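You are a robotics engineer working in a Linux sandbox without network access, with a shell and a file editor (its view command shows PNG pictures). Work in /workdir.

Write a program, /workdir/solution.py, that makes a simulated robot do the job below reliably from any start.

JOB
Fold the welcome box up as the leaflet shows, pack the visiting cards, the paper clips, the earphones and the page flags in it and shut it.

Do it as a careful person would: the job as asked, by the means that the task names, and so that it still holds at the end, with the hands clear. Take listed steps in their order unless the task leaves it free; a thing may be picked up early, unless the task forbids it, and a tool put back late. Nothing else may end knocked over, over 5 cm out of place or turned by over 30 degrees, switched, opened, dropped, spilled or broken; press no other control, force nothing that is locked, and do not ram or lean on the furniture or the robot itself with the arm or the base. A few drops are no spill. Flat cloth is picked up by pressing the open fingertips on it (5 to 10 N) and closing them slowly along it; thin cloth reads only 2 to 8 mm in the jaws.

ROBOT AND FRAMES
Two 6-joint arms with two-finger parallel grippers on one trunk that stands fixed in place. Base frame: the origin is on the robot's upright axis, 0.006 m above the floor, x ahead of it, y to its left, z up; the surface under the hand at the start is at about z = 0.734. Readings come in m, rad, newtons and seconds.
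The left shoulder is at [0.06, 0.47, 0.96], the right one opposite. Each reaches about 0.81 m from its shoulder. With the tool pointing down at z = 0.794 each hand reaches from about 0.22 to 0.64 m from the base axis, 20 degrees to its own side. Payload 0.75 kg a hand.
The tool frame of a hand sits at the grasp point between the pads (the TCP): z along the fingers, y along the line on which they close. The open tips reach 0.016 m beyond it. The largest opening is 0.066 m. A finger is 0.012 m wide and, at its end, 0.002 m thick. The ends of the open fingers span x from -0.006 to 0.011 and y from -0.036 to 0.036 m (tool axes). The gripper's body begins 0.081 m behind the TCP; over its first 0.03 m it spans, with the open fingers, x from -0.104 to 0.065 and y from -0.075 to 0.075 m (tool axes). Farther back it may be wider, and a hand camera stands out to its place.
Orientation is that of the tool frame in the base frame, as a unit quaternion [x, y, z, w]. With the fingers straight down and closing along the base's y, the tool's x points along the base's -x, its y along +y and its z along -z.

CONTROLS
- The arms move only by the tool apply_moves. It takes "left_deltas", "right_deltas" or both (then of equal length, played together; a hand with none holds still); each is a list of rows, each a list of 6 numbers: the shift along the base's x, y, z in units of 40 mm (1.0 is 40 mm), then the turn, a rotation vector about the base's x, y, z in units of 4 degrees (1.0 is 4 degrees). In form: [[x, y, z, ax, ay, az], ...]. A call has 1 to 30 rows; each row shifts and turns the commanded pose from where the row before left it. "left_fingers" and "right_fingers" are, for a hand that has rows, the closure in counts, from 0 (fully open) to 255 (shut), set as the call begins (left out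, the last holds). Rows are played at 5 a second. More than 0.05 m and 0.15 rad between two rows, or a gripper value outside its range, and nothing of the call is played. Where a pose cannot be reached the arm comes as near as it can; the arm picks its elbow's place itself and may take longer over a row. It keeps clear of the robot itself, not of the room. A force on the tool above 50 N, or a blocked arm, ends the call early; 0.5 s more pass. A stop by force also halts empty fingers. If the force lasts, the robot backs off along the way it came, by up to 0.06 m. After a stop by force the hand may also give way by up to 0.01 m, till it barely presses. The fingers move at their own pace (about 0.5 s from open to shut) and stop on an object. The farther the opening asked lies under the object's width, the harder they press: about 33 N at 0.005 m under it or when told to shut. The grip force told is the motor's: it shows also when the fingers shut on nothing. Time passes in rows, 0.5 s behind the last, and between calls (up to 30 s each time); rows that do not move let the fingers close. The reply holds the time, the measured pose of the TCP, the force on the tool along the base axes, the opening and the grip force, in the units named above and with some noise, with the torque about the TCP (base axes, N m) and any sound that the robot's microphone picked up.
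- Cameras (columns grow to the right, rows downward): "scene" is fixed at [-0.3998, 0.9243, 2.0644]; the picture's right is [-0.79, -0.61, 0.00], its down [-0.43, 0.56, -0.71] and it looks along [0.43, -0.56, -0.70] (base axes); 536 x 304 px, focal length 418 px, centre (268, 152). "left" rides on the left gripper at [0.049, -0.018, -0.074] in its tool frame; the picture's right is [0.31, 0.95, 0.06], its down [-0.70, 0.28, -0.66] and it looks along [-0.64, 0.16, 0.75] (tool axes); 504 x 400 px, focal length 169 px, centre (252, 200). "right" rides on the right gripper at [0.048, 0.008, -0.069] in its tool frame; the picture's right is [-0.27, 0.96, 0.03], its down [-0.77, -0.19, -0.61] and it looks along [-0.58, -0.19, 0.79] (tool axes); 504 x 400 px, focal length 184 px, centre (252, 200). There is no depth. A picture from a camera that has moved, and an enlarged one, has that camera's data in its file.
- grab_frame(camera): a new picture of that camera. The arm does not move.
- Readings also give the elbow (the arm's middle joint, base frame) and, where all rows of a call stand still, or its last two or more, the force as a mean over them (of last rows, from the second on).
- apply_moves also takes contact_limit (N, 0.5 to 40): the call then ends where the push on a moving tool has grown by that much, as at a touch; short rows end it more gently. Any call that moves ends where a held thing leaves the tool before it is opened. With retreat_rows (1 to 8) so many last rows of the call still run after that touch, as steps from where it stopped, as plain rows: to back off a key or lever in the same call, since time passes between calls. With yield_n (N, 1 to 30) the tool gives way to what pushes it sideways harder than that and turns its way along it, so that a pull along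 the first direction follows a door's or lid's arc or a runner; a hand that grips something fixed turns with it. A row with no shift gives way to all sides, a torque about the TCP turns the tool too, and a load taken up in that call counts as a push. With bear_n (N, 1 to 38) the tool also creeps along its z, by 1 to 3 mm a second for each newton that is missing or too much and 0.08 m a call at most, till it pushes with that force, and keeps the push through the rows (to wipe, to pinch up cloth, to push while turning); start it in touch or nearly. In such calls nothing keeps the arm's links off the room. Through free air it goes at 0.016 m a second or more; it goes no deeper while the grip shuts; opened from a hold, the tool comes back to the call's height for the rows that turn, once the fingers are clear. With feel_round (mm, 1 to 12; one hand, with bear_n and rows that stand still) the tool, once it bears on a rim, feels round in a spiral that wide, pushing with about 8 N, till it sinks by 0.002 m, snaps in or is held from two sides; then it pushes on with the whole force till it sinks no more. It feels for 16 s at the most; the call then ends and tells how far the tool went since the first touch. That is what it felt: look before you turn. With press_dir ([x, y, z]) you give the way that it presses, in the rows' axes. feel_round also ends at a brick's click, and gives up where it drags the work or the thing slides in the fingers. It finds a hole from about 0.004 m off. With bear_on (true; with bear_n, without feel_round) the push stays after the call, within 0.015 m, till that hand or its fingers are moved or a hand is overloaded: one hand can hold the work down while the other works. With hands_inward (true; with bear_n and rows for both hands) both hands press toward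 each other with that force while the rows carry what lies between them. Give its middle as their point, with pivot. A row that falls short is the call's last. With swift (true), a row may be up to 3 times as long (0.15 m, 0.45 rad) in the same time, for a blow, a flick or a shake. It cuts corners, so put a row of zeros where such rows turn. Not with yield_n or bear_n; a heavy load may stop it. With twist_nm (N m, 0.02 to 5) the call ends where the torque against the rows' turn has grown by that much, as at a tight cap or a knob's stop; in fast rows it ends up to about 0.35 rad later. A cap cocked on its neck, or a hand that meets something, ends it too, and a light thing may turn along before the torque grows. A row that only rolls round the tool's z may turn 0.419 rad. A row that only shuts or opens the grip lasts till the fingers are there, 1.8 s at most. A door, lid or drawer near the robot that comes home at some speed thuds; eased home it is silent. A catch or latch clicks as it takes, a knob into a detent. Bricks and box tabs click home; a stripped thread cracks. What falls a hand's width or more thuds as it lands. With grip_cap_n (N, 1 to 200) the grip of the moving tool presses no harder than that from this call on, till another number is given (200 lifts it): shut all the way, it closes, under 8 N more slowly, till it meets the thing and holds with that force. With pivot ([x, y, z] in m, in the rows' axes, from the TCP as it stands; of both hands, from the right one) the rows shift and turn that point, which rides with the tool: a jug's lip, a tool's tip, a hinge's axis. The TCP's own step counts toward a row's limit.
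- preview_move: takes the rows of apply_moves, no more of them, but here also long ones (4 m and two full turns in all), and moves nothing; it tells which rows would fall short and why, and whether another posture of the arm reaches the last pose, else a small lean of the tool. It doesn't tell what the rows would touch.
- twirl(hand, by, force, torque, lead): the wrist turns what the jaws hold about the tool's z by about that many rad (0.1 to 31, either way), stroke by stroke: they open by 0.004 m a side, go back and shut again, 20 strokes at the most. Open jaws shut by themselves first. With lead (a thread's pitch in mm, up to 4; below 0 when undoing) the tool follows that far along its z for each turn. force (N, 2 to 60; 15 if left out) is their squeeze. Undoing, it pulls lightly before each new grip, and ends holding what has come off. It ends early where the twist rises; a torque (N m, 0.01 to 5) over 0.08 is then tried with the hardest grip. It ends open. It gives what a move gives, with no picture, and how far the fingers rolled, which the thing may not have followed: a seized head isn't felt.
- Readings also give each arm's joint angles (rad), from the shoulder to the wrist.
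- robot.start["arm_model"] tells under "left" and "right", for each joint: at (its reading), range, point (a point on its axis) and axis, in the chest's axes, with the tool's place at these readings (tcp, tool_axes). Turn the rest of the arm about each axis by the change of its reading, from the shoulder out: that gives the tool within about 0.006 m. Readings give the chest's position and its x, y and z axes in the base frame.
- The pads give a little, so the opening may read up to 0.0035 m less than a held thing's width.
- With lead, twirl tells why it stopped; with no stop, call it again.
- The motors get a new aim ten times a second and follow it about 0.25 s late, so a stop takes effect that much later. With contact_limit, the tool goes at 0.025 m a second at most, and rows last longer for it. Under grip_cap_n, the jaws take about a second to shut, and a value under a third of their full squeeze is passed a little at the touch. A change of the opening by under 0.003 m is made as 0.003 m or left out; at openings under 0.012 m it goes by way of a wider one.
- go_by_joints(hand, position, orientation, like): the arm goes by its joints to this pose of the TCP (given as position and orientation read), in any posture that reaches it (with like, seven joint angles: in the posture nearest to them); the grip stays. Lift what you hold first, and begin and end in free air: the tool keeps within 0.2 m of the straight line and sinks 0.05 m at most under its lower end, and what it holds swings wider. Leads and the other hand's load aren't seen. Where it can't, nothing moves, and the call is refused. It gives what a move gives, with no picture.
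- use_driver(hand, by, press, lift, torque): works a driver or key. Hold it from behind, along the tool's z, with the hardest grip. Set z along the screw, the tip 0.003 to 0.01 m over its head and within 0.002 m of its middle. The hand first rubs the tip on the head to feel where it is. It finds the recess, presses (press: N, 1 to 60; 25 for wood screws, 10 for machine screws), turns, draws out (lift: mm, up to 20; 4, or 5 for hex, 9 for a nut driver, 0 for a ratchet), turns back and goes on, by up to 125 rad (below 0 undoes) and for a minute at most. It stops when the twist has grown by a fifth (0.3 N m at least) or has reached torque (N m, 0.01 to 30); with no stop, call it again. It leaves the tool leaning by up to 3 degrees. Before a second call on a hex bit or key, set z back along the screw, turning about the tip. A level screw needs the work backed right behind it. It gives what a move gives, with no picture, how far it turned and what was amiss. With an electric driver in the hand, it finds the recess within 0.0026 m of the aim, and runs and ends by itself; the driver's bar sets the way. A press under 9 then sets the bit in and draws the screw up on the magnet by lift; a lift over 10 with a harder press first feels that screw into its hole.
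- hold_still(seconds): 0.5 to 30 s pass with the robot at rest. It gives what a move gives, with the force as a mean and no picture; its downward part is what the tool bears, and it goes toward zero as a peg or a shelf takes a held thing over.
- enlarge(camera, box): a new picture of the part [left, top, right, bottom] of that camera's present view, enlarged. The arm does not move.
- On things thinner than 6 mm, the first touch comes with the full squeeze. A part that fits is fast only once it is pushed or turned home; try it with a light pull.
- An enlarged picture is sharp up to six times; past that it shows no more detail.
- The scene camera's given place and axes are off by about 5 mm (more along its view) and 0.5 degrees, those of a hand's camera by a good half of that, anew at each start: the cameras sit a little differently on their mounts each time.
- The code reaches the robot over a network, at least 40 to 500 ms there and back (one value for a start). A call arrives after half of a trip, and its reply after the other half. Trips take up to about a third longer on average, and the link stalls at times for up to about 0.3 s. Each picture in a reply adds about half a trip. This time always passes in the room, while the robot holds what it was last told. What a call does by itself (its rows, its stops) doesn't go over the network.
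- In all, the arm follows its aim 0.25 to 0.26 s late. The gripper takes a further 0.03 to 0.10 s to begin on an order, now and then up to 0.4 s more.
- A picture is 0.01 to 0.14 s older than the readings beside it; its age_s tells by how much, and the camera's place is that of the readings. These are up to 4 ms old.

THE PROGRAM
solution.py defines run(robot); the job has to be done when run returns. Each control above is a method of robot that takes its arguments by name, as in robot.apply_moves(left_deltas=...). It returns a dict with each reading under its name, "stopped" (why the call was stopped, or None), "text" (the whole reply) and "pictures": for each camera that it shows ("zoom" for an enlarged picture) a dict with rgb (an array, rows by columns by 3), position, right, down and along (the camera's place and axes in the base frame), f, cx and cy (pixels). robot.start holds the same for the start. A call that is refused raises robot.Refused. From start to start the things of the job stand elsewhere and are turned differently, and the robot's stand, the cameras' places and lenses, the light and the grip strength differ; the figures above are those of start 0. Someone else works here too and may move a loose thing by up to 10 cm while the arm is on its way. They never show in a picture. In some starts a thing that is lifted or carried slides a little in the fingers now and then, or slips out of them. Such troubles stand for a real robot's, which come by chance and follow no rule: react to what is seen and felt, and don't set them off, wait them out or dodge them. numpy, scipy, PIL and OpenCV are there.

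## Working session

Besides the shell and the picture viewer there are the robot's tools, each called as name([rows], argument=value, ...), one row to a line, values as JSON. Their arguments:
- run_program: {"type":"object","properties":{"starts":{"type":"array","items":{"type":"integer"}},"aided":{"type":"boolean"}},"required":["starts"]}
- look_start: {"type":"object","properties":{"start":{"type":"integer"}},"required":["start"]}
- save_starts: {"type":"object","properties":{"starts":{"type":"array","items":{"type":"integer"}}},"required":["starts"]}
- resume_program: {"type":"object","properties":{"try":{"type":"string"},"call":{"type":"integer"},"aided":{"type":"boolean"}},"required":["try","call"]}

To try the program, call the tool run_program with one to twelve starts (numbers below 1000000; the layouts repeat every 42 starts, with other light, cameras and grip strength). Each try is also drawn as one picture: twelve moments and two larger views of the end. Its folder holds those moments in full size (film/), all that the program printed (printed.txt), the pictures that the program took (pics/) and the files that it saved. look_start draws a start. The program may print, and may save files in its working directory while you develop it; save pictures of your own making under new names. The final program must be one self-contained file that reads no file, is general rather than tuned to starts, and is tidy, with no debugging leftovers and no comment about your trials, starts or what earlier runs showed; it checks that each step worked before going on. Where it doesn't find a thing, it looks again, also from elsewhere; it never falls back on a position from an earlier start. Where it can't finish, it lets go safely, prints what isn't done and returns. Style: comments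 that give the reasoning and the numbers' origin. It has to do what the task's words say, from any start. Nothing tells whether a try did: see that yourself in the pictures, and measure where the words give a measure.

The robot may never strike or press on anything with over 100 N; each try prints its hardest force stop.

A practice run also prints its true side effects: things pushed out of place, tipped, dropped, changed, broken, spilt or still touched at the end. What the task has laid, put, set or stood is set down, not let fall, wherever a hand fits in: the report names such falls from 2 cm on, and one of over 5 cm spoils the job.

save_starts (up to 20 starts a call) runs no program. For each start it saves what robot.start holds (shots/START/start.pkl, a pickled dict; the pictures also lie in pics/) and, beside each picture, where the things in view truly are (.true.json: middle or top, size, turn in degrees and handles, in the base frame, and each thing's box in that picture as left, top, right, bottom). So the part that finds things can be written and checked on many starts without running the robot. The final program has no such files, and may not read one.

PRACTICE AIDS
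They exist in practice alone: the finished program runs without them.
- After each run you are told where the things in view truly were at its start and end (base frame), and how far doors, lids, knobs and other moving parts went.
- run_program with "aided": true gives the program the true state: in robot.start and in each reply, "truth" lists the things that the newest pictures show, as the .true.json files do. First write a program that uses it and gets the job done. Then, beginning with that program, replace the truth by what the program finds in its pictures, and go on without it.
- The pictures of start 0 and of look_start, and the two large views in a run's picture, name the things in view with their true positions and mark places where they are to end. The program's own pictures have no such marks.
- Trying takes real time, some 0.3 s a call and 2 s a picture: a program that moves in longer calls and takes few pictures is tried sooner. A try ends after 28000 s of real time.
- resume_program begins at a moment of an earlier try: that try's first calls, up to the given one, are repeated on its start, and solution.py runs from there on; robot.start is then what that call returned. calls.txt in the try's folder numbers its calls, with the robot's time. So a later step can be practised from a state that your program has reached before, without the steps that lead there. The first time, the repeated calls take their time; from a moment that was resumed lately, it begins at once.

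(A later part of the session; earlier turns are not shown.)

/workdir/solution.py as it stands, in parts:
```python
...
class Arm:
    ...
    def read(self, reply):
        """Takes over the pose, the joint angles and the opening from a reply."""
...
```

```bash
cd /workdir && sed -n 1,474p src/a_motion.py
```

```text
"""Folds the welcome box, packs the four things in it and shuts it.

The hands' cameras find the flat blank, which then serves as the target for calibrating both arms.
Packs that are in the way are set aside, and the blank is slid to where both hands reach all of it.
The creases are made in the leaflet's order, one hand holding the box while the other folds. Card
springs back, so each crease is bent well past its place, held, and then measured in a picture.
The back wall is laid down once more while the lid's wings and flap are creased against the table.
The packs go in side by side, and the lid is kept shut by its flap, tucked behind the front wall.
"""
import re
from collections import defaultdict, namedtuple
from contextlib import suppress
from itertools import product

import cv2
import numpy as np
from scipy import ndimage, optimize
from scipy.spatial.transform import Rotation

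# ======================================================================== geometry
# Lengths are in mm, angles in degrees and forces in N; only joint angles are in rad.

EX, EY, EZ = np.eye(3)
ZERO = np.zeros(3)
norm = np.linalg.norm


class Trouble(Exception):
    """A step has not worked."""


def until(done, attempts, trouble):
    """Yields the attempts one by one for as long as done() is false."""
    for attempt in attempts:
        if done():
            return
        yield attempt
    if not done():
        raise Trouble(trouble)


def unit(vector):
    return np.asarray(vector, float) / norm(vector)


def sin(degrees):
    return np.sin(np.radians(degrees))


def cos(degrees):
    return np.cos(np.radians(degrees))


def spin(vector):
    """The matrix of a rotation vector (rad)."""
    return cv2.Rodrigues(np.asarray(vector, float))[0]


def spin_of(matrix):
    """The rotation vector (rad) of a matrix."""
    return Rotation.from_matrix(matrix).as_rotvec()


def turn(axis, degrees):
    return spin(unit(axis) * np.radians(degrees))


def tool(heading, lean_x=0.0, lean_y=0.0):
    """Tool axes: fingers down, tool x toward `heading`, then the hand leaned toward +y and +x."""
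    return turn(EY, lean_x) @ turn(EX, -lean_y) @ turn(EZ, heading) @ np.diag([1.0, -1.0, -1.0])


def camera_pose(picture):
    """A camera's place and axes, as they are read."""
    axes = np.transpose([picture[name] for name in ('right', 'down', 'along')])
    return 1000 * np.array(picture['position']), spin(spin_of(axes))


class Frame:
    """A level frame. With `hand` = -1 it is a mirror image, so one set of moves serves both ways round."""

    def __init__(self, origin=ZERO, yaw=0.0, hand=1):
        self.origin, self.yaw, self.hand = np.array(origin, float), yaw, hand
        self.mirror = np.diag([1.0, hand, 1.0])
        self.axes = turn(EZ, yaw) @ self.mirror

    def to_base(self, points):
        return self.origin + np.asarray(points, float) @ self.axes.T

    def from_base(self, points):
        return (points - self.origin) @ self.axes

    def tool_to_base(self, axes):
        return self.axes @ axes @ self.mirror

    def tool_from_base(self, axes):
        return self.axes.T @ axes @ self.mirror

    def moved(self, x, y, yaw=0.0):
        return Frame(self.to_base([x, y, 0.0]), self.yaw + self.hand * yaw, self.hand)


# ======================================================================== the arms

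# Link lengths and joint ranges as in robot.start["arm_model"]; the two arms are mirror images.
SHOULDER = np.array([60.0, -470.0, 960.0])
UPPER_ARM, FOREARM, HAND = np.array([60.0, 0.0, 300.0]), 300.0, 199.7
SHOULDER_END = 1.22
# Each joint acts as a spring (N m / rad) with dry friction. SAG is how far the arm's weight pulls a
# joint from its command (rad / N m), FRICTION how far the command must lead before the joint moves
# (rad, plus a part that grows with the load). All are the slopes of reading against command.
STIFFNESS = np.array([80.0, 265.0, 227.0, 78.0, 37.0, 10.4])
SAG = np.array([0.0, 2.25, 2.7, 24.0, 10.0, 0.0]) / 1000
FRICTION = np.array([5.2, 3.0, 4.0, 2.1, 1.8, 4.9]) / 1000
LOAD_FRICTION = np.array([0.0, 1.2, 1.2, 0.0, 0.0, 0.0]) / 1000
WIDE = 66.0                   # the largest opening
TIPS = (2.0, 0.0, 16.0)       # the middle between the fingertips, in tool axes
FOREMOST = (-4.0, 0.0, 16.0)  # the same between their corners on the side away from the camera


class Posture:
    """Forward kinematics of one arm (side +1 is the left), with the torques of its own weight."""

    def __init__(self, side, q):
        waist = spin(EZ * q[0])
        upper = waist @ spin(EY * q[1])
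        fore = upper @ spin(EY * (q[2] - np.pi / 2))
        rolled = fore @ spin(EX * q[3])
        bent = rolled @ spin(EY * q[4])
        elbow = SHOULDER + upper @ UPPER_ARM
        wrist = elbow + FOREARM * fore[:, 0]
        tcp = wrist + HAND * bent[:, 0]
        mirror = np.diag([1.0, -side, 1.0])
        self.tcp = mirror @ tcp
        self.axes = mirror @ bent @ spin(EX * q[5]) @ spin(EY * np.pi / 2) @ mirror
        self.joint_axes = -side * np.array([EZ, waist[:, 1], waist[:, 1], fore[:, 0], rolled[:, 1], bent[:, 0]]) @ mirror
        self.joint_points = np.array([SHOULDER, SHOULDER, elbow, wrist, wrist, wrist]) @ mirror
        # Upper arm, forearm and hand as point masses (kg); each loads the joints before it.
        masses = (((SHOULDER + elbow) / 2, 0.8, 2), (elbow + 0.45 * (wrist - elbow), 1.1, 3),
                  (wrist + 0.42 * (tcp - wrist), 0.8, 6))
        self.weight = sum(-9.81 * kg * self.levers(mirror @ at)[:, 2] * (np.arange(6) < joints) for at, kg, joints in masses)

    def levers(self, point):
        """How `point` moves for a turn of each joint (m / rad), and so each joint's torque per N there."""
        return np.cross(self.joint_axes, point - self.joint_points) / 1000


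def joint_angles(side, tcp, axes):
    """Inverse kinematics with the elbow up and the wrist bent down; None if out of reach."""
    mirror = np.diag([1.0, -side, 1.0])
    axes = mirror @ axes @ mirror
    wrist = mirror @ tcp - HAND * axes[:, 2] - SHOULDER
    a, b, d = norm(UPPER_ARM), FOREARM, norm(wrist)
    if not abs(a - b) < d < a + b:
        return None
    waist, rise = np.arctan2(wrist[1], wrist[0]), np.arcsin(wrist[2] / d)
    shoulder = np.arctan2(UPPER_ARM[2], UPPER_ARM[0]) - rise - np.arccos((a * a + d * d - b * b) / (2 * a * d))
    slope = rise - np.arccos((b * b + d * d - a * a) / (2 * b * d))
    m = (spin(EZ * waist) @ spin(-EY * slope)).T @ axes @ spin(-EY * np.pi / 2)
    return np.array([waist, shoulder, np.pi / 2 - slope - shoulder,
                     np.arctan2(m[1, 0], -m[2, 0]), np.arccos(min(m[0, 0], 1.0)), np.arctan2(m[0, 1], m[0, 2])])


def strain(side, tcp, axes):
    """How awkward a pose is: 0 if easy; from 1 on, the elbow or the wrist is nearly straight or a joint at its end."""
    q = joint_angles(side, tcp, axes)
    if q is None:
        return 99.0
    # For shoulder, elbow, wrist and the two rolls: the angle from which it gets awkward, and how much farther it can go.
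    excess = np.array([(q[1] - 1.13) / 0.1, (1.0 - q[2]) / 0.5, (0.7 - q[4]) / 0.4,
                       (abs(q[3]) - 2.0) / 0.9, (abs(q[5]) - 2.5) / 0.4]).clip(0)
    return (excess ** 2 + excess ** 6).sum() / 2


# A place on a path, in the box's frame: the tool point `tip` is to be at `point` and to press with `force`.
Aim = namedtuple('Aim', 'point axes tip force', defaults=(TIPS, ZERO))


class Arm:
    """One arm: where it truly is, and which commands take it to an aim with a given force.

    The joints are too soft to be told a pose and believed. Every command is therefore the wanted
    joint angles plus the stretch that weight, friction and the wanted force will take from them.
    """

    def __init__(self, rig, name, side):
        self.rig, self.name, self.side = rig, name, side
        # Errors of the readings, found by calibrate(): joint zeros (rad), the joints' unread give
        # under load (rad / N m), the shoulder's place (mm), and the camera's seat (mm, rad).
        self.zero, self.give, self.shift, self.seat = np.zeros(6), np.zeros(6), np.zeros(3), np.zeros(6)
        self.read(rig.robot.start)
        (tcp, axes), camera = self.reading, camera_pose(rig.robot.start['pictures'][name])
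        self.mount = (camera[0] - tcp) @ axes, axes.T @ camera[1]
        self.sent = self.resting_command()[0], tool(180)     # it starts with a command to point straight down
        # `way` is the direction in which each joint last went, and `laden` whether the fingers hold something.
        self.tip, self.way, self.laden = np.array(TIPS), np.zeros(6), False
        self.aim_here()

    def read(self, reply):
        """Takes over the pose, the joint angles and the opening from a reply."""
        self.reading = (1000 * np.array(reply[self.name + '_position']),
                        Rotation.from_quat(reply[self.name + '_orientation']).as_matrix())
        self.opening = 1000 * reply[self.name + '_opening']
        # The pose is read more finely than the joints, so the joints are taken from it where they agree.
        # The third of the seven angles is always zero.
        coarse, fine = np.delete(reply[self.name + '_joint angles'], 2), joint_angles(self.side, *self.reading)
        self.q = fine if fine is not None and abs(fine - coarse).max() < 0.1 else coarse

    def true_pose(self, q=None):
        """Where the tool truly is at these readings of the joints, or at the present ones."""
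        q = self.q if q is None else q
        posture = Posture(self.side, q + self.zero + self.give * Posture(self.side, q).weight)
        return posture.tcp + self.shift, posture.axes

    def resting_command(self):
        """The command under which the arm stays where it is, as at the start and after a stop."""
        posture = Posture(self.side, self.q - SAG * Posture(self.side, self.q).weight)
        return posture.tcp, posture.axes

    def aim_here(self):
        """Makes the pose that the arm has got to its aim, with no force."""
        (self.tcp, self.axes), self.force, self.q_aim = self.true_pose(), ZERO, self.q

    def where(self):
        """The true place, in the box's frame, of the tool point that was last aimed with."""
        tcp, axes = self.true_pose()
        return self.rig.frame.from_base(tcp + axes @ self.tip)

    def lag(self):
        """The way from the tip to its aim."""
        return self.aim().point - self.where()

    def aim(self):
        """The present aim, in the box's frame."""
        frame = self.rig.frame
        return Aim(frame.from_base(self.tcp + self.axes @ self.tip), frame.tool_from_base(self.axes),
                   frame.mirror @ self.tip, self.force @ frame.axes)

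    def command(self, way=1.0):
        """The pose to send so that the arm comes to its aim; `way` scales the lead against friction."""
        posture = Posture(self.side, self.q_aim)
        friction = (FRICTION + LOAD_FRICTION * abs(posture.weight)) * self.way * way
        push = posture.levers(posture.tcp + posture.axes @ self.tip) @ self.force / STIFFNESS
        unloaded = self.q_aim - SAG * posture.weight + friction
        # Far out, the push is eased so that the shoulder's command stays within its range.
        stretched = Posture(self.side, unloaded + push * np.clip((SHOULDER_END - unloaded[1]) / max(push[1], 1e-9), 0, 1))
        return stretched.tcp, stretched.axes

    def follow(self, aims, step=30.0, opening=None, **options):
        """Goes straight from aim to aim, `step` mm a row at most; the fingers go to `opening` at once."""
        self.rig.follow({self: aims}, step, {} if opening is None else {self: opening}, **options)

    def leg(self, aim, step, frame):
        """The straight way to an aim: how many rows it needs, and a function that aims at a part of it."""
        self.tip = frame.mirror @ aim.tip
        point, axes, force = self.tcp + self.axes @ self.tip, self.axes, self.force
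        shift, change = frame.to_base(aim.point) - point, frame.axes @ aim.force - force
        swing = spin_of(frame.tool_to_base(aim.axes) @ axes.T)
        # 0.1 rad and 3 N a row leave room under the robot's limits for the added stretch.
        rows = int(np.ceil(max(norm(shift) / step, norm(swing) / 0.1, norm(change) / 3.0, 1)))
        return rows, lambda part: self.set_aim(point + part * shift, spin(part * swing) @ axes, force + part * change)

    def solve(self, tcp, axes):
        """The true joint angles for a true pose. If there are none, the move that was being planned is given up."""
        q = joint_angles(self.side, tcp - self.shift, axes)
        if q is None:
            self.aim_here()
            raise Trouble('the %s arm cannot reach that far' % self.name)
        return q

    def strain(self, aim, frame=None):
        frame = frame or self.rig.frame
        axes = frame.tool_to_base(aim.axes)
        return strain(self.side, frame.to_base(aim.point) - axes @ frame.mirror @ aim.tip, axes)

    def set_aim(self, point, axes, force):
        """Aims the tip at a point of the base frame; `q_aim` is what the joints will read there."""
        tcp = point - axes @ self.tip
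        q = self.solve(tcp, axes)
        q = q - self.zero - self.give * Posture(self.side, q).weight
        # The lead against friction changes sides once a joint has gone back by an encoder step (1.5 mrad).
        self.way = np.clip(self.way + (q - self.q_aim) / 0.0008, -1, 1)
        self.tcp, self.axes, self.force, self.q_aim = tcp, axes, force, q

    def go(self, axes, *points, tip=TIPS, force=ZERO, **options):
        """Follows aims that differ only in their points."""
        self.follow([Aim(point, axes, tip, force) for point in points], **options)

    def swing(self, axes, point, tip=TIPS, frame=None, opening=None):
        """Goes through free air with all joints turning evenly, so that the wrist turns the way that it can."""
        frame = frame or self.rig.frame
        axes, tip = frame.tool_to_base(axes), frame.mirror @ tip
        start, goal = self.solve(self.tcp, self.axes), self.solve(frame.to_base(point) - axes @ tip, axes)
        # The goal is given three times, so that the arm has caught up with it when the call ends.
        postures = [Posture(self.side, start + part * (goal - start)) for part in (0.25, 0.5, 0.75, 1, 1, 1)]
        aims = [Aim(posture.tcp + posture.axes @ tip, posture.axes, tip) for posture in postures]
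        self.follow(aims, 45, opening, frame=Frame(self.shift))

    def nudge(self, *shifts, force=None, **options):
        """Goes through shifts that count from the present aim."""
        aim = self.aim()
        force = aim.force if force is None else force
        self.follow([aim._replace(point=aim.point + shift, force=force) for shift in shifts], **options)

    def settle(self, within=2.0):
        """In free air: shakes the friction out of the joints and trims away the error that is left.

        The robot's own commanded pose cannot be read, and it creeps by a mm or so in every long move.
        """
        for _ in range(4):
            self.way = np.where(self.way < 0, -1.0, 1.0)
            self.rig.play({self: [self.command(way) for way in (-0.9, -0.9, 1.0, 1.0)]})
            wanted = Posture(self.side, self.q_aim)
            miss, twist = self.reading[0] - wanted.tcp, spin_of(self.reading[1] @ wanted.axes.T)
            # About 1 mm of a miss is the grain of encoders and motors, so small misses are trimmed by half only.
            gain = 0.5 if norm(miss) < 4 else 0.9
            self.sent = self.sent[0] + gain * miss, spin(0.5 * twist) @ self.sent[1]
            if norm(miss) < within:
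                break

    def touch(self, direction=-EZ, reach=8.0):
        """From about 6 mm before a surface, goes on until the tip stays behind its aim; tells whether it did.

        The force readings are too rough for this, but in free air the tip follows within about 1 mm.
        """
        direction = unit(direction)
        self.nudge(9 * direction, step=2.0)
        for _ in range(int(reach / 2)):
            if self.lag() @ direction > 2.0:
                return True
            self.nudge(2 * direction, step=1.0)
        return False

    def press(self, force):
        """Presses with this force from where the tip is. No joint moves, so friction opposes the change of force."""
        point, change = self.rig.frame.to_base(self.where()), self.rig.frame.axes @ force - self.force
        self.set_aim(point, self.axes, self.force)
        self.way = np.clip(Posture(self.side, self.q).levers(point) @ change / (STIFFNESS * FRICTION), -1, 1)
        self.nudge(ZERO, force=np.array(force, float))

    def grip(self, newtons):
        """Shuts the fingers with this force at most. A light grip shuts slowly, so it waits until they stand."""
        for _ in range(8):
            before = self.opening
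            self.nudge(*[ZERO] * 4, opening=0, grip_cap_n=newtons)
            if before - self.opening < 0.5:
                break
        self.laden = True

    def release(self, opening=WIDE):
        """Opens the fingers. They begin late, so the limit on their force is lifted only afterwards."""
        self.laden = False
        self.nudge(ZERO, ZERO, ZERO, force=ZERO, opening=opening)
        self.nudge(ZERO, grip_cap_n=200)

    def give_way(self, direction, limit=12.0):
        """Lets the aim follow the tip along a direction, by `limit` at most, so that the force there is the one asked."""
        gone = 0.0
        for _ in range(7):
            lead = -self.lag() @ direction
            gone += lead
            if abs(lead) < 0.7 or abs(gone) > limit:        # 0.7 mm is an encoder step at the tip
                break
            self.nudge(lead * direction)

    def push_back(self, push):
        """The holding arm is as soft as the pushing one: it has to answer the push, or the box wanders.

        It answers with 10 N at most, a third of its pressure, so that its own fingers don't slide over the card.
        """
        self.force = np.append(-push * 10 / max(norm(push), 12.5), self.force[2])

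    def insist(self, directions, most, within=1.5):
        """Raises the force along these directions, to `most` at most, until the tip is at its aim."""
        free = np.array([unit(d) for d in directions])
        for _ in range(6):
            aim = self.aim()
            miss = free @ self.lag()
            if norm(miss) < within:
                return True
            # The missing force is the miss times the arm's stiffness at the tip.
            levers = Posture(self.side, self.q_aim).levers(self.tcp + self.axes @ self.tip) @ self.rig.frame.axes
            more = free @ np.linalg.inv(levers.T @ (levers / STIFFNESS[:, None])) @ free.T @ miss / 1000
            # Less than 1 N more is lost in friction; more than 3 N at once may overshoot.
            old = free @ aim.force
            new = old + more * np.clip(norm(more), 1.0, 3.0) / norm(more)
            if norm(new) > most:
                if norm(old) > most - 0.1:
                    break
                new *= most / norm(new)
            self.nudge(ZERO, force=aim.force + free.T @ (new - old))
        return False


def blend(start, goal, part):
    """The pose, as place and axes, that lies this part of the way from one pose to another."""
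    return start[0] + part * (goal[0] - start[0]), spin(part * spin_of(goal[1] @ start[1].T)) @ start[1]


def in_rows(starts, goals):
    """The way of some arms from one pose each to another, cut into rows: a row may be 50 mm and 0.15 rad long."""
    count = int(1 + max(max(norm(to[0] - at[0]) / 48, norm(spin_of(to[1] @ at[1].T)) / 0.145) for at, to in zip(starts, goals)))
    return [[blend(at, to, (row + 1) / count) for at, to in zip(starts, goals)] for row in range(count)]


class Rig:
    """The robot: both arms, the frame that they work in, and the arm that holds the box down."""

    def __init__(self, robot):
        self.robot, self.frame, self.holder, self.sounds = robot, Frame(), None, []
        self.arms = Arm(self, 'left', 1), Arm(self, 'right', -1)

    def take(self, reply):
        """Notes the readings and the sounds of a reply."""
        for arm in self.arms:
            arm.read(reply)
        for line in reply['text'].splitlines():
            if line.startswith('heard:'):
                self.sounds += line[6:].replace(',', ' ').split()

    def wait(self, seconds):
        self.take(self.robot.hold_still(seconds=seconds))

    def follow(self, paths, step=30.0, openings=None, frame=None, **options):
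        """Takes some arms through equally many aims each, together, `step` mm a row at most."""
        rows = {arm: [] for arm in [*paths, self.holder] if arm}
        for aims in zip(*paths.values()):
            legs = [arm.leg(aim, step, frame or self.frame) for arm, aim in zip(paths, aims)]
            count = max(length for length, _ in legs)
            for part in np.arange(1, count + 1) / count:
                for _, aim_at in legs:
                    aim_at(part)
                if self.holder and self.holder not in paths:
                    self.holder.push_back(next(iter(paths)).force[:2])
                for arm in rows:
                    rows[arm].append(arm.command())
        self.play(rows, openings, **options)

    def play(self, rows, openings=None, **options):
        """Sends a list of commanded poses for each of some arms, 30 rows a call, in units of 40 mm and 4 degrees.

        Rows count from the last command, so `Arm.sent` has to follow that also when a call ends early.
        """
        fingers = {arm.name + '_fingers': int(round(255 * (1 - np.clip(width / WIDE, 0, 1))))
                   for arm, width in (openings or {}).items()}
        path, restarts = [[arm.sent for arm in rows]], 0
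        for poses in zip(*rows.values()):
            path += in_rows(path[-1], poses)
        while len(path) > 1:
            deltas = {arm.name + '_deltas': [np.append((to[0] - at[0]) / 40, np.degrees(spin_of(to[1] @ at[1].T)) / 4).tolist()
                                             for at, to in zip(own, own[1:])] for arm, own in zip(rows, zip(*path[:31]))}
            try:
                reply = self.robot.apply_moves(**deltas, **fingers, **options)
            except self.robot.Refused as refusal:
                raise Trouble(refusal) from refusal
            self.take(reply)
            stop, short = reply['stopped'], re.search(r'(\w+) hand out of reach.*?row (\d+).*short by ([\d.]+) m.*', reply['text'])
            row = int(re.search(r'row (\d+)|$', stop)[1] or 1) if stop else int(short[2]) if short else min(len(path) - 1, 30)
            for arm, before, pose in zip(rows, path[row - 1], path[row]):
                arm.sent = arm.resting_command() if stop else pose
                if short and short[1] == arm.name and not stop:       # the call has ended with this row only partly gone
                    arm.sent = blend(pose, before, min(1000 * float(short[3]) / (norm(pose[0] - before[0]) + 1e-9), 1))
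            # Card that springs from between the fingers also counts as a lost load: then the path just goes on.
            lost = bool(stop) and 'left the tool' in stop
            if lost and restarts < 4 and not any(arm.laden for arm in rows):
                here = [arm.sent for arm in rows]
                path, restarts = [here, *in_rows(here, path[row]), *path[row + 1:]], restarts + 1
            elif stop or short:
                for arm in rows:
                    arm.aim_here()
                    arm.laden &= not lost
                raise Trouble(stop or short[0])
            else:
                path = path[row:]
```

```bash
cd /workdir && cat l.sh; cat dev/t32.py; ls runs | tail -30; ls runs/100_start122 runs/100_start122/film; sh l.sh 310 336 100_start122; sh l.sh 372 470 100_start122
```

```text
# usage: l.sh from to [run]   lines of the newest log (without settling and looking)
d=${3:+runs/$3/}; d=${d:-$(ls -d runs/*/ | tail -n 1)}; awk -v a=$1 -v b=$2 '$1>=a && $1<=b' ${d}log.txt | grep -v "settle\|grab_frame\|inspect L\|inspect R\|park.visit" | sed 's/experiment\.//; s/^\([0-9]*\) [a-z_]*\./\1 /; s/  */ /g' | cut -c1-170
import glob,re,sys
for d in sorted(sum([glob.glob('runs/%s_*/log.txt'%a) for a in sys.argv[1:]],[])):
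    A={'WT':0,'IW':0};o=[];press=0;done=0;pre=None
    for l in open(d):
        if 'MEASURE' in l: continue
        w=l.split()
        if len(w)<2: continue
        old=dict(A)
        for k,v in re.findall(r' (WT|IW)(-?\d+)',l): A[k]=int(v)
        if w[1].endswith('.roll_inner_wall'): o.append('%d/%d'%(A['WT'],A['IW']))
        if w[1].startswith('press_tabs.let_go'): o.append('| %d/%d'%(A['WT'],A['IW']))
        if w[1]=='bear_on_wall.press': o.append('P')
        if 'click' in l: o.append('c'*l.count('click'))
    if o: print(d[5:16],' '.join(o))
088_start39
088_start40
088_start41
089_start32
089_start39
090_start39
091_start39
092_start39
093_start39
094_start39
095_start39
096_start32
097_start32
098_start116
098_start117
098_start118
098_start119
098_start120
098_start121
098_start122
098_start123
098_start124
098_start125
099_start89
100_start0
100_start11
100_start117
100_start122
100_start23
100_start39
runs/100_start122:
calls.txt
film
film.png
log.txt
pics
printed.txt
solution.py
state.pkl

runs/100_start122/film:
00_0s.png
01_33s.png
02_68s.png
03_89s.png
04_147s.png
05_214s.png
06_300s.png
07_430s.png
08_608s.png
09_710s.png
10_835s.png
11_958s.png
310 raise_front_wall R 39,-171,79.1 e1,0,0 F-6,-1,3 LF86 RF86 FW54 
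311 let_go L 9,70,116.0 e4,2,2 F-5,6,3 box1,-2,0 
315 TRACK True err -1,4,0.6 at 399,10,6 t701
315 MEASURE FW=52/54
316 roll_and_press R 0,-201,169.2 e0,-1,-1 F-8,-3,0 box1,-4,-1 
320 TRACK True err -1,3,0.6 at 399,9,6 t712
320 MEASURE LB=86/87
320 MEASURE RB=84/85
321 pin_ears L 1,81,110.9 e1,1,1 F-1,2,-3 w65.9 
322 pin_ears L 1,81,68.8 e1,1,3 F4,-2,-3 
325 pin_ears L 3,79,51.1 e3,-1,2 f0,-1,-8 F4,-3,-12 LS74 RS70 LB88 RB84 box4,-6,-1 
326 pin_ears L 3,80,48.9 e3,1,-0 f0,-1,-12 F2,-3,-17 w58.0 LS76 RS73 RB83 
327 pin_ears L 3,79,46.9 e3,0,-0 f0,-1,-12 F2,-4,-16 w52.2 LS79 RS76 LB87 box4,-8,-1 
328 pin_ears L 4,78,44.7 e4,0,-0 f0,-1,-12 F2,-2,-15 w47.2 LS82 RS79 LB86 RB82 box5,-9,-1 
329 pin_ears L 4,78,42.6 e4,0,-0 f0,-1,-12 F0,-1,-13 w42.5 LS86 RS81 RB81 box5,-10,-1 
330 pin_ears L 3,78,39.9 e3,0,-1 f0,-1,-12 F2,-3,-14 w36.4 LS89 RS84 LF87 LB85 RB80 box3,-11,-1 
331 press L 4,80,36.1 e1,2,-4 f0,-1,-27 F-1,1,-29 LS92 RS89 LF89 RF87 LB79 RB62 IW1 BW1 box-7,-18,-6 tilt1 
335 TRACK True err 0,5,0.5 at 394,-5,0 t737
336 roll_and_press R 38,-195,109.1 e0,0,-1 F-7,-2,2 w0.0 RS90 box0,-5,-1 tilt1 
372 stand_clear L -2,93,35.6 e-2,-1,0 F4,-2,-6 w49.7 LS90 LF88 LB140 RB104 FW54 box2,38,-5 
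373 stand_clear L -2,93,35.6 e-2,-1,0 F4,-2,-6 
374 stand_clear L 0,92,128.7 e0,-1,-1 F1,0,5 LS77 RS70 LF86 RF86 LB88 RB85 box-2,29,-3 
380 TRACK True err -0,4,0.4 at 392,28,-2 t799
381 roll_and_press R 1,-201,168.9 e1,-1,-1 F-6,-5,0 box0,-4,0 
385 TRACK True err 0,3,0.4 at 392,27,-2 t807
385 MEASURE LB=86/88
385 MEASURE RB=84/85
386 pin_ears L 0,80,108.1 e0,0,-2 F-2,1,-3 w65.9 box0,-3,0 
387 pin_ears L 0,81,66.1 e0,1,0 F4,-4,-3 
389 pin_ears L 2,80,49.1 e2,0,0 f0,-1,-8 F4,-2,-12 LS79 RS73 LB87 box5,-6,0 
390 pin_ears L 2,80,47.4 e2,1,0 f0,-1,-12 F4,-4,-17 w58.0 LS82 RS76 LB86 RB84 
391 pin_ears L 2,79,45.3 e2,1,-0 f0,-1,-12 F4,-4,-15 w51.8 LS85 RS78 RB83 box5,-7,0 
392 pin_ears L 3,79,43.1 e3,1,-0 f0,-1,-12 F3,-3,-17 w46.8 LS89 RS81 LB85 RB82 box6,-8,0 
393 pin_ears L 3,79,40.9 e3,1,-0 f0,-1,-12 F3,-4,-15 w41.8 LS92 RS84 LF89 LB84 box5,-9,0 
394 pin_ears L 3,77,39.1 e3,-1,0 f0,-1,-12 F2,-3,-17 w36.7 RS86 LB87 RB83 
395 press L 2,77,37.9 e0,0,-1 f0,-1,-27 F2,-3,-35 RS87 LB86 RB82 box6,-9,0 
399 TRACK True err 1,5,0.9 at 399,22,-2 t830
400 roll_and_press R 40,-196,109.4 e2,-1,-1 F-7,-3,2 w0.0 RS88 box-1,-5,-1 
401 roll_inner_wall R 38,-186,55.7 e0,-1,1 F4,2,-2 
402 push_wall_upright R 34,-139,60.8 e-4,3,1 f0,2,0 F6,4,-1 w15.8 
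403 push_wall_upright R 36,-126,67.3 e-2,4,0 f0,2,0 F-1,-1,-2 w33.1 
404 push_wall_upright R 35,-110,72.8 e-3,5,1 f0,2,0 F2,1,-3 w50.0 
405 push_wall_upright R 36,-93,76.0 e-2,2,0 f0,2,0 F5,3,-3 w50.0 RF87 FW65 
406 push_wall_upright R 37,-85,39.6 e-1,1,1 f0,3,0 F6,6,-3 LF90 RF90 FW89 
407 roll_inner_wall R 31,-69,72.6 e-7,5,-2 f0,6,-2 F-2,0,-2 w36.4 LB88 RB83 FW90 box1,-3,0 
408 insist R 34,-72,72.2 e-4,2,-3 f0,3,-1 F-2,0,-0 RF89 FW85 
409 roll_inner_wall R 30,-72,62.3 e-8,5,-4 f0,7,-4 F0,3,3 w27.7 RF90 FW90 
410 insist R 30,-71,62.3 e-8,5,-4 f0,5,-3 F1,2,4 
411 insist R 30,-72,63.1 e-8,4,-3 f0,2,-2 F0,1,4 FW88 
412 insist R 35,-76,65.4 e-3,1,-1 f0,-1,-0 F0,0,5 RF89 FW84 
413 roll_inner_wall R 36,-68,62.5 e-2,3,0 f0,5,-6 F0,2,0 w27.7 FW88 WT54 IW7 
414 roll_inner_wall R 36,-64,56.9 e-2,0,1 f0,2,-6 F2,3,-1 w31.0 RF92 FW90 WT65 IW9 
415 roll_inner_wall R 42,-56,54.6 e4,-1,3 f0,2,-4 F5,9,-8 w36.0 LB90 RB88 WT71 IW15 box4,0,3 
416 insist R 42,-55,54.6 e4,-1,3 f0,3,-6 F0,5,-8 RF91 box4,1,3 
417 insist R 43,-55,53.5 e5,0,2 f0,5,-9 F2,9,-9 RF92 RB89 WT73 IW17 box5,1,3 
418 roll_inner_wall R 46,-46,52.3 e8,-1,9 f0,1,-3 F6,10,-11 w45.7 RF90 LB98 RB99 WT74 IW19 box6,8,5 
419 insist R 46,-45,52.0 e8,-1,9 f0,3,-5 F2,9,-10 RS89 FW89 WT75 box7,9,5 
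420 insist R 47,-44,51.8 e9,0,8 f0,4,-8 F-3,4,-11 LB99 RB101 WT76 IW20 box7,10,5 
421 insist R 47,-45,50.5 e9,0,7 f0,5,-10 F1,9,-14 IW24 
422 roll_inner_wall R 46,-46,44.4 e8,3,12 f0,0,-2 F2,4,-8 w40.3 RS90 LB100 FW90 WT93 box6,10,5 
423 insist R 46,-46,43.0 e8,3,11 f0,1,-5 F0,3,-12 WT98 
424 insist R 46,-46,42.8 e8,3,11 f0,2,-8 F-2,2,-14 
425 insist R 46,-46,41.8 e8,3,10 f0,3,-11 F-1,5,-16 IW27 
426 roll_inner_wall R 45,-48,40.7 e7,7,16 f0,0,-2 F3,3,-10 w33.8 LB99 RB99 WT99 IW31 box5,9,5 
427 insist R 45,-48,40.5 e7,7,16 f0,0,-5 F3,3,-14 IW32 
428 insist R 45,-49,39.7 e7,6,15 f0,1,-8 F-2,0,-16 IW35 
429 insist R 44,-49,35.7 e6,6,11 f0,1,-11 F-4,-4,-14 IW47 
430 insist R 39,-50,27.9 e1,5,3 f0,1,-11 F-5,-5,-9 LB98 RB97 WT98 IW54 box4,7,4 
431 roll_inner_wall R 33,-54,22.8 e-5,6,2 f0,-1,-1 F7,4,-2 w27.4 LB96 RB90 IW58 tab-54.9,4.1 box1,3,1 
432 insist R 31,-56,22.7 e-7,4,2 f0,-3,-1 F6,1,-3 LB95 RB88 tab-55.1,4.0 box0,2,1 
433 insist R 31,-57,22.6 e-7,3,2 f0,-5,-1 F9,4,-3 RS91 LB92 RB85 box0,1,0 
434 insist R 31,-57,22.5 e-7,3,2 f0,-6,-1 F-1,-8,-6 LB91 RB84 tab-55.2,4.0 
435 insist R 31,-58,22.6 e-7,2,2 f0,-7,-2 F0,-7,-6 LB90 RB82 box1,1,0 
436 pinch_walls R 35,-71,17.5 e-3,2,-3 f0,0,-10 F5,6,-8 w23.0 RS92 LB81 RB71 tab-55.3,4.0 box3,-3,-1 
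437 pinch_walls R 35,-71,15.4 e-3,2,-0 f0,0,-13 F4,4,-16 w24.1 
438 pinch_walls R 35,-71,14.2 e-3,2,1 f0,0,-16 F-3,-4,-18 w24.5 RS91 
439 pinch_walls R 35,-71,13.0 e-3,2,1 f0,0,-19 F-4,-4,-23 w24.8 
440 pinch_walls R 35,-71,12.6 e-3,2,2 f0,0,-22 F3,3,-25 w24.5 
441 pinch_walls R 35,-71,12.1 e-3,2,1 f0,0,-25 F-1,0,-27 w24.8 
442 tilt R 35,-71,12.4 e-3,3,0 f0,0,-3 F8,8,-3 IW59 tab-55.5,4.0 
443 tilt R 36,-77,11.7 e-2,-1,-0 f0,0,-3 F-2,-5,1 w8.6 RB72 WT69 IW111 tab-75.5,3.2 box4,-2,0 
444 tilt R 35,-78,12.4 e-3,0,1 f0,0,-3 F-7,-10,1 WT62 IW117 tab-75.5,3.9 box3,-3,0 
445 pinch_walls R 35,-78,12.3 e0,0,-0 f0,0,-8 F6,6,-9 RB71 WT65 IW115 tab-75.5,3.6 
446 let_go L 0,82,148.6 e3,1,-0 F-1,-1,4 LS91 RS88 LB80 RB76 WT66 IW114 tab-75.6,3.6 box1,-2,0 
446 UNREACH press_tabs.get_on_wall left [-76. 30. 100.] [1.11, 0.32, 2.02, -0.88, 0.24, 0.17]
447 get_on_wall L -78,29,98.9 e-2,-1,-1 F-3,5,3 w0.0 tab-75.6,3.5 box1,-1,0 
447 UNREACH press_tabs.get_on_wall left [-76. 30. 100.] [1.11, 0.32, 2.02, -0.88, 0.24, 0.17]
448 get_on_wall L -67,-75,73.2 e-1,1,-1 F3,-6,-2 
449 get_on_wall L -66,-76,65.0 e0,0,-1 F-1,0,-2 
454 get_on_wall L -66,-77,54.9 e0,-1,7 F1,-1,-7 WT67 IW113 tab-75.5,3.5 box2,-2,0 
455 press L -66,-77,54.4 e-1,0,-0 f0,-5,-17 F-1,-3,-15 LS90 tab-75.6,3.4 box1,-2,0 
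456 work_tabs_in tab-75.5,3.4 
457 work_tabs_in R 34,-77,11.3 e-1,1,-1 f0,0,-8 F-2,-3,-9 w8.6 LS89 RS89 WT75 IW106 tab-75.6,2.6 box1,-1,0 
458 press R 33,-77,11.1 e0,0,-0 F-1,-3,4 IW105 
459 work_tabs_in R 34,-77,11.2 e0,0,-0 F0,0,-0 w14.4 WT85 IW94 tab-74.3,1.5 click click
460 press L -71,-78,51.2 e-4,-2,-1 f0,-9,-35 F-4,2,-28 LS90 RS90 WT94 IW86 box-3,-5,0 
461 work_tabs_in WT95 box-4,-5,0 
462 get_off_wall L -70,-80,77.3 e-3,-4,3 F1,0,4 FW89 WT93 box-5,-4,0 
462 UNREACH press_tabs.get_off_wall left [-76. 30. 100.] [1.11, 0.32, 2.02, -0.88, 0.24, 0.17]
463 get_off_wall L -76,29,103.0 e0,-1,3 F-2,5,4 
464 release_wall R 34,-77,11.2 e0,0,-0 F1,-1,0 w35.6 
465 release_wall R 33,-77,111.2 e-1,0,-0 F1,0,4 
470 TRACK True err -1,2,0.3 at 393,21,-1 t958
```

```bash
cd /workdir && cat src/*.py > solution.py && cp solution.py final_101.py && python3 -c "import ast,sys;ast.parse(open('solution.py').read());import solution" && (python3 -m pyflakes solution.py 2>/dev/null; grep -n "truth\|pickle\|open(" solution.py; awk 'length>135' solution.py | wc -l); sed -n 520,790p src/d_fold.py; cat src/f_main.py
```

```text
3
        for side in (1, -1):
            def station(angle, height=28):
                return side * (88 - 46 * sin(angle)), 78 + 46 * cos(angle), height

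            axes, self.angles['back ear', side] = tool(90, 0, 32 + 4 * side), self.angles['back ear', side] - 4
            for over in until(lambda: self.angles['back ear', side] > 82, (140, 146, 150), 'an ear would not stay in'):
                arm.swing(axes, station(35, 110), opening=0)
                arm.go(axes, station(35))
                arm.settle()
                arm.go(axes, *map(station, (55, 75, 90, 105, 120, 130, over)), step=6)
                self.rig.wait(12)
                arm.go(axes, *map(station, (110, 80, 55)), station(55, 110), step=12)
                self.angles['back ear', side] = 90
                self.inspect(arm, ('back ear', side))

    def lift_lid(self):
        """The front hand rocks the gripped tray forward, so that the other gets its fingers under the lid."""
        arm, axes, edge = self.back, tool(180, 0, 70), -83.0 * EY

        def rocked(tilt):
            return Aim(edge + turn(EX, tilt) @ (WALL_GRIP - edge), turn(EX, tilt) @ tool(180, -8))

        arm.swing(axes, (0, 350, 150), opening=0)
        arm.go(axes, (0, 345, 95))
        self.front.follow([rocked(tilt) for tilt in (10, 20, 28)], 5)       # that lifts the flap's edge by 190 mm
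        arm.go(axes, (0, 330, 62), (0, 258, 62), step=12)
        self.front.follow([rocked(tilt) for tilt in (20, 10, 0)], 5)
        self.release_wall()

    def get_behind_lid(self):
        """From under the lid's end, lifts the lid so steeply that the hand's rail passes behind it."""
        upper = 2, 30, 16
        self.back.go(tool(180, 0, 70), (0, 205, 100), step=8)
        self.back.go(tool(180, 0, 70), (0, 175, 100), step=8)
        self.back.go(tool(180, 0, 70), (0, 160, 120), (0, 135, 85), tip=upper, step=6, opening=60)
        self.back.go(tool(180, 0, 60), (0, 130, 70), tip=upper, step=6)

    def raise_back_wall(self, gripped=False):
        """Gets the back hand behind the wall and pushes it upright against the ears; it then rests at about 40 degrees."""
        arm, axes, wall, tip = self.back, tool(180, 0, 41), BACK_WALL, (2, 1, 16)
        for push in until(lambda: self.angles['back wall'] > 25, (13, 17, 21), 'the back wall would not come up'):
            if not gripped:
                self.grip_wall(LID_WORK_Y)
            gripped = False
            self.lift_lid()
            self.hold(self.front, -18, 26, flipped=True)
            self.get_behind_lid()
            arm.follow([Aim((0, 138, 28), tool(180, 0, 46), tip), Aim((0, 138, 6), axes, tip)], 6, opening=0)
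            arm.settle()
            arm.go(axes, (0, 138, 2), tip=tip)
            # Of the two creases in a row, the one that gives first takes the whole bend. If that was the
            # lid's, the wall still lies flat and has to be pried up by its edge.
            arm.go(axes, (0, 120, 2), tip=tip, step=2)
            if arm.where()[1] > 127:
                arm.press(-push * wall.out)
                arm.give_way(wall.out)
                felt = wall._replace(hinge=arm.where() - wall.length * wall.out)
                sweep(arm, felt, axes, tip, [(angle, wall.length, push * (1 - angle / 150), 5) for angle in range(10, 71, 15)], 4)
            sweep(arm, wall, axes, tip, [(60, 42, 0, 1), (83, 38, 0, 4)], 4)
            self.rig.wait(8)
            sweep(arm, wall, tool(180, 0, 55), tip, [(70, 52, 0, 0), (35, 65, 0, 0), (25, 260, 0, 0)], 15)
            self.let_go(self.front, 0)
            self.angles.update({'back wall': 45, 'lid': 10})
            self.inspect(self.front, ['back wall', 'lid'], y=30)

    def fold_back_wall(self):
        self.tuck_ears()
        self.raise_back_wall(gripped=True)

    def lay_lid(self):
        """Lays the creased back wall and the lid down again: only on the table can the lid's panels be creased."""
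        arm, axes = self.back, tool(90, 0, 8)
        self.hold(self.front, -18, 26, flipped=True)
        arm.swing(axes, (-112, 290, 210), opening=0)
        # The fingers come in beside the lid and push it back, and then get onto the back wall.
        arm.go(axes, (-112, 100, 210), (-105, 100, 160), (-100, 150, 155), (-95, 190, 130),
               (-60, 220, 100), (0, 165, 65), (0, 112, 45), step=15)
        sweep(arm, BACK_WALL, axes, TIPS, [(angle, 43, 0, -4) for angle in (45, 30, 15, 5)], 4)
        arm.press(-10 * EZ)
        self.rig.wait(10)
        arm.go(axes, (0, 135, 20), (0, 250, 120), step=15)
        self.angles.update({'back wall': 0, 'lid': 0})
        self.inspect(arm, y=350)

    def fold_lid_panels(self):
        """Creases the wings and the flap, with the lid held flat on the table."""
        arm = self.back
        if self.angles['back wall'] + self.angles['lid'] > 10:
            self.lay_lid()
        # Wings that rest square pass inside the side walls; the flap has to rest at about 70 degrees,
        # because it is its spring against the front wall that keeps the lid shut. Each panel is
        # listed with the hand's axes, the bend that leaves it so, and the least that will do.
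        panels = [(Leaf(('wing', side), np.array([82.0 * side, 248, 0]), side * EX, 41.3),
                   tool(270, 10 * side, 18 + 6 * side), 151, 80) for side in (1, -1)]
        panels.append((Leaf('flap', 283.5 * EY, EY, 42), tool(180, 0, 14), 118, 58))

        def unfolded():
            return [(leaf, axes, over, least) for leaf, axes, over, least in panels if self.angles[leaf.name] < least]

        for more in until(lambda: not unfolded(), (0, 5, 9, 9), 'a panel of the lid would not stay up'):
            for wing, axes, *_ in panels[:2]:
                if self.angles[wing.name] < 9 + more:
                    self.hold(self.front, 186, 38, 0, flipped=True, x=-25 * wing.out[0])
                    self.inspect(arm, y=350)
                    in_line_with_hold = wing._replace(hinge=wing.hinge - 52 * EY)
                    self.pry(arm, in_line_with_hold, axes, 9 + more, y=350)
            self.hold(self.front, 156, 30, flipped=True)
            self.inspect(arm, y=310)
            for leaf, axes, over, least in unfolded():
                self.pry(arm, leaf, axes, 9 + more, y=310)
                self.fold(arm, leaf, axes, over + more * (self.angles[leaf.name] > least - 15), y=310)
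        self.let_go(self.front, 0)

    def stand_lid_up(self):
        """Raises the back wall again and slides the tray back to where both hands reach into it."""
        self.raise_back_wall()
        self.eyes.park(self.back)
        self.grip_wall(0)
        self.release_wall()
        self.inspect(self.front, ['back wall', 'lid'], y=60)

    # ---------------------------------------------------------------- packing

    def pack(self):
        """Puts the packs in one by one and looks into the box after each; six moves are needed, the rest are spare."""
        packer = self.packer
        packer.slots = packer.slots or packer.arrange()
        for _ in until(lambda: packer.take_stock(self.inspect(self.front, y=30)), range(14), 'not all four packs lie in the box'):
            in_the_way = [slot for slot in packer.slots[:2] if packer.empty[0].end < 0 and slot not in packer.pushed]
            if in_the_way:
                packer.push_back(self.front, in_the_way[0])
            else:
                packer.put_in(packer.empty[0])

    # ---------------------------------------------------------------- leaflet 8: shutting

    def tip_lid(self, *angles):
        """The lower finger holds the back wall upright while the upper one tips the lid forward."""
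        lower = np.array([0, 83.0, 38.0])
        for angle in angles:
            span = LID_HINGE + turn(EX, angle) @ [0, CARD / 2, 48] - lower
            axes = tool(180, 0, np.degrees(np.arctan2(span[2], -span[1])))
            self.back.go(axes, lower, tip=(2, norm(span) / 2, 16), force=(0, -7, -3), step=4, opening=norm(span))

    def brace(self):
        """Sets the front hand against the front wall, so that the other cannot push the box away."""
        arm = self.front
        arm.swing(FLAP_HAND, (0, -135, 100), FOREMOST, opening=WIDE)
        arm.go(FLAP_HAND, (0, -125, 40), (0, -95, 30), tip=FOREMOST)
        arm.settle()
        arm.go(FLAP_HAND, (0, -83.5, 30), tip=FOREMOST, step=3)
        self.keep_holding(arm)

    def sight_lid(self, flap):
        """The front hand backs off and looks at the lid from the front; gives its angle from upright.

        The camera is then about level with the box's top. From any higher, a lid that is ajar
        has the same silhouette as one that is shut.
        """
        self.front.go(FLAP_HAND, (0, -115, self.front.where()[2]), (0, -110, 35), tip=FOREMOST, step=8)
        view, tilts = self.eyes.view(self.front), np.arange(50.0, 92.0)
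        # The flap lies in shade, and the arm behind it is dark too: so what is dark but not brown counts against it.
        card = view.card(darkest=-2.0) - 0.3
        rims = (folded({**self.angles, 'back wall': 89, 'lid': angle + 1, 'flap': flap}, RIM_MARKS) for angle in tilts)
        return tilts[np.argmax([(card * silhouette(view, self.rig.frame.to_base(rim))).sum() for rim in rims])]

    def tuck_flap(self, angle):
        """With the lid tipped to `angle`, pushes the flap in and leads it down; tells whether it is behind the front wall."""
        back, front = self.back, self.front
        self.tip_lid(30, 42, 54, angle)
        self.rig.holder = None
        back.press((0, -1, -3))
        front.nudge(-15 * EY, force=ZERO, step=2)
        # The flap's edge passes the wall's top with the lid at 75 degrees; 3 either way allow for the error of the sighting.
        lid = self.sight_lid(self.angles['flap'])
        if lid <= 72:
            # Pushed straight toward the lid's hinge, the flap bends and the lid stays where it is.
            line = unit(153 * bearing(lid) + 22 * bearing(lid + self.angles['flap']))
            front.go(FLAP_HAND, (0, -120, 100), LID_HINGE + 185 * line, tip=FOREMOST, step=15)
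            front.settle()
            # The wall's inside is 155 mm from the hinge; the finger trails its aim by 4 mm, and the back wall gives by 2.
            front.go(FLAP_HAND, LID_HINGE + 144 * line, tip=FOREMOST, step=4)
            held = back.aim()
            self.rig.follow({front: [Aim(point, FLAP_HAND, FOREMOST, np.array([0, 2, -2])) for point in ((0, -61, 77), (0, -67, 64))],
                             back: [held._replace(axes=turn(EX, part * (81 - lid)) @ held.axes) for part in (0.5, 1)]}, 3, {back: 54})
            front.nudge(-25 * EY, force=ZERO, step=8)
            lid = self.sight_lid(94)
        return lid >= 78

    def shut(self):
        """The back hand brings the lid down while the front hand tucks the flap in; then both let go and look."""
        back, front = self.back, self.front
        for _ in range(3):
            self.brace()
            back.swing(tool(180, 0, 70), (0, 320, 150), opening=0)
            back.go(tool(180, 0, 70), (0, 310, 75), (0, 250, 70), step=12)
            self.get_behind_lid()
            back.go(tool(180, 0, 60), (0, 125, 38), tip=(2, 30, 16), step=6)
            back.settle()
            for angle in (60, 56, 62, 52):
                if self.tuck_flap(angle):
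                    # The front hand comes round the lid's edge and presses the lid home, 20 mm behind it.
                    front.go(FLAP_HAND, (0, -110, 100), (0, -85, 115), (0, -53, 110), tip=FOREMOST, step=15)
                    front.go(FLAP_HAND, (0, -53, 58), tip=FOREMOST, step=3)
                    front.insist([EZ], 10)
                    self.rig.wait(20)
                    break
                self.brace()
            self.rig.holder = None
            back.nudge(ZERO, 20 * EY + 20 * EZ, 230 * EY + 70 * EZ, force=ZERO, step=8)
            self.let_go(front)
            self.eyes.park(back)
            self.rig.wait(20)       # the flap holds the lid by friction alone, so give it time to creep
            if self.sight_lid(90) >= 86:        # beyond 87 degrees, the lid's edge no longer shows against the room
                return
            self.angles.update({'back wall': 88, 'lid': 80})
            self.inspect(front, ['back wall', 'lid'], y=60)
        raise Trouble('the lid would not stay shut')

    # ---------------------------------------------------------------- the whole job

    def stand_clear(self):
        """Both hands ease off, set down what they hold, rise and go aside; the upper one goes first."""
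        self.rig.holder, left = None, sorted(self.rig.arms, key=lambda arm: -arm.where()[2])
        for _ in range(2):      # one hand may have been in the other's way
            for arm in left[:]:
                try:
                    arm.aim_here()
                    if arm.laden:
                        arm.touch(reach=arm.where()[2])
                    arm.release(arm.opening + 12)
                    arm.nudge(max(130 - arm.where()[2], 0) * EZ, step=10)
                    self.eyes.park(arm)
                    arm.settle(4)
                    left.remove(arm)
                except Trouble as trouble:
                    print('While standing clear:', trouble)

    def attempt(self, step):
        """Does a step, three times at most, standing clear and looking anew after any trouble; tells whether it worked."""
        for again in range(3):
            try:
                if again and self.front:
                    self.inspect(self.front, y=60)
                step()
                return True
            except Exception as trouble:        # whatever has gone wrong, the hands must not be left pressing
                print('Trouble:', trouble)
                self.stand_clear()
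        return False

    def do(self):
        """Goes through the steps for as long as they work, and ends with both hands clear."""
        steps = [('find the blank', self.look),
                 ('make room for it', self.make_room),
                 ('slide it to the work place', self.drag),
                 ('fold the sides up', self.fold_sides),
                 ('fold the ears in', self.fold_ears),
                 ('fold the front wall up', self.raise_front_wall),
                 ('lock its tabs', self.lock_front_wall),
                 ('fold the back wall up', self.fold_back_wall),
                 ("fold the lid's wings and flap", self.fold_lid_panels),
                 ('stand the lid up', self.stand_lid_up),
                 ('pack the four things', self.pack),
                 ('shut the lid', self.shut)]
        while steps and self.attempt(steps[0][1]):
            steps.pop(0)
        self.stand_clear()
        print('Not done: ' + '; '.join(name for name, _ in steps) if steps else 'The box is folded, packed and shut.')


def run(robot):
    Job(Rig(robot)).do()
```

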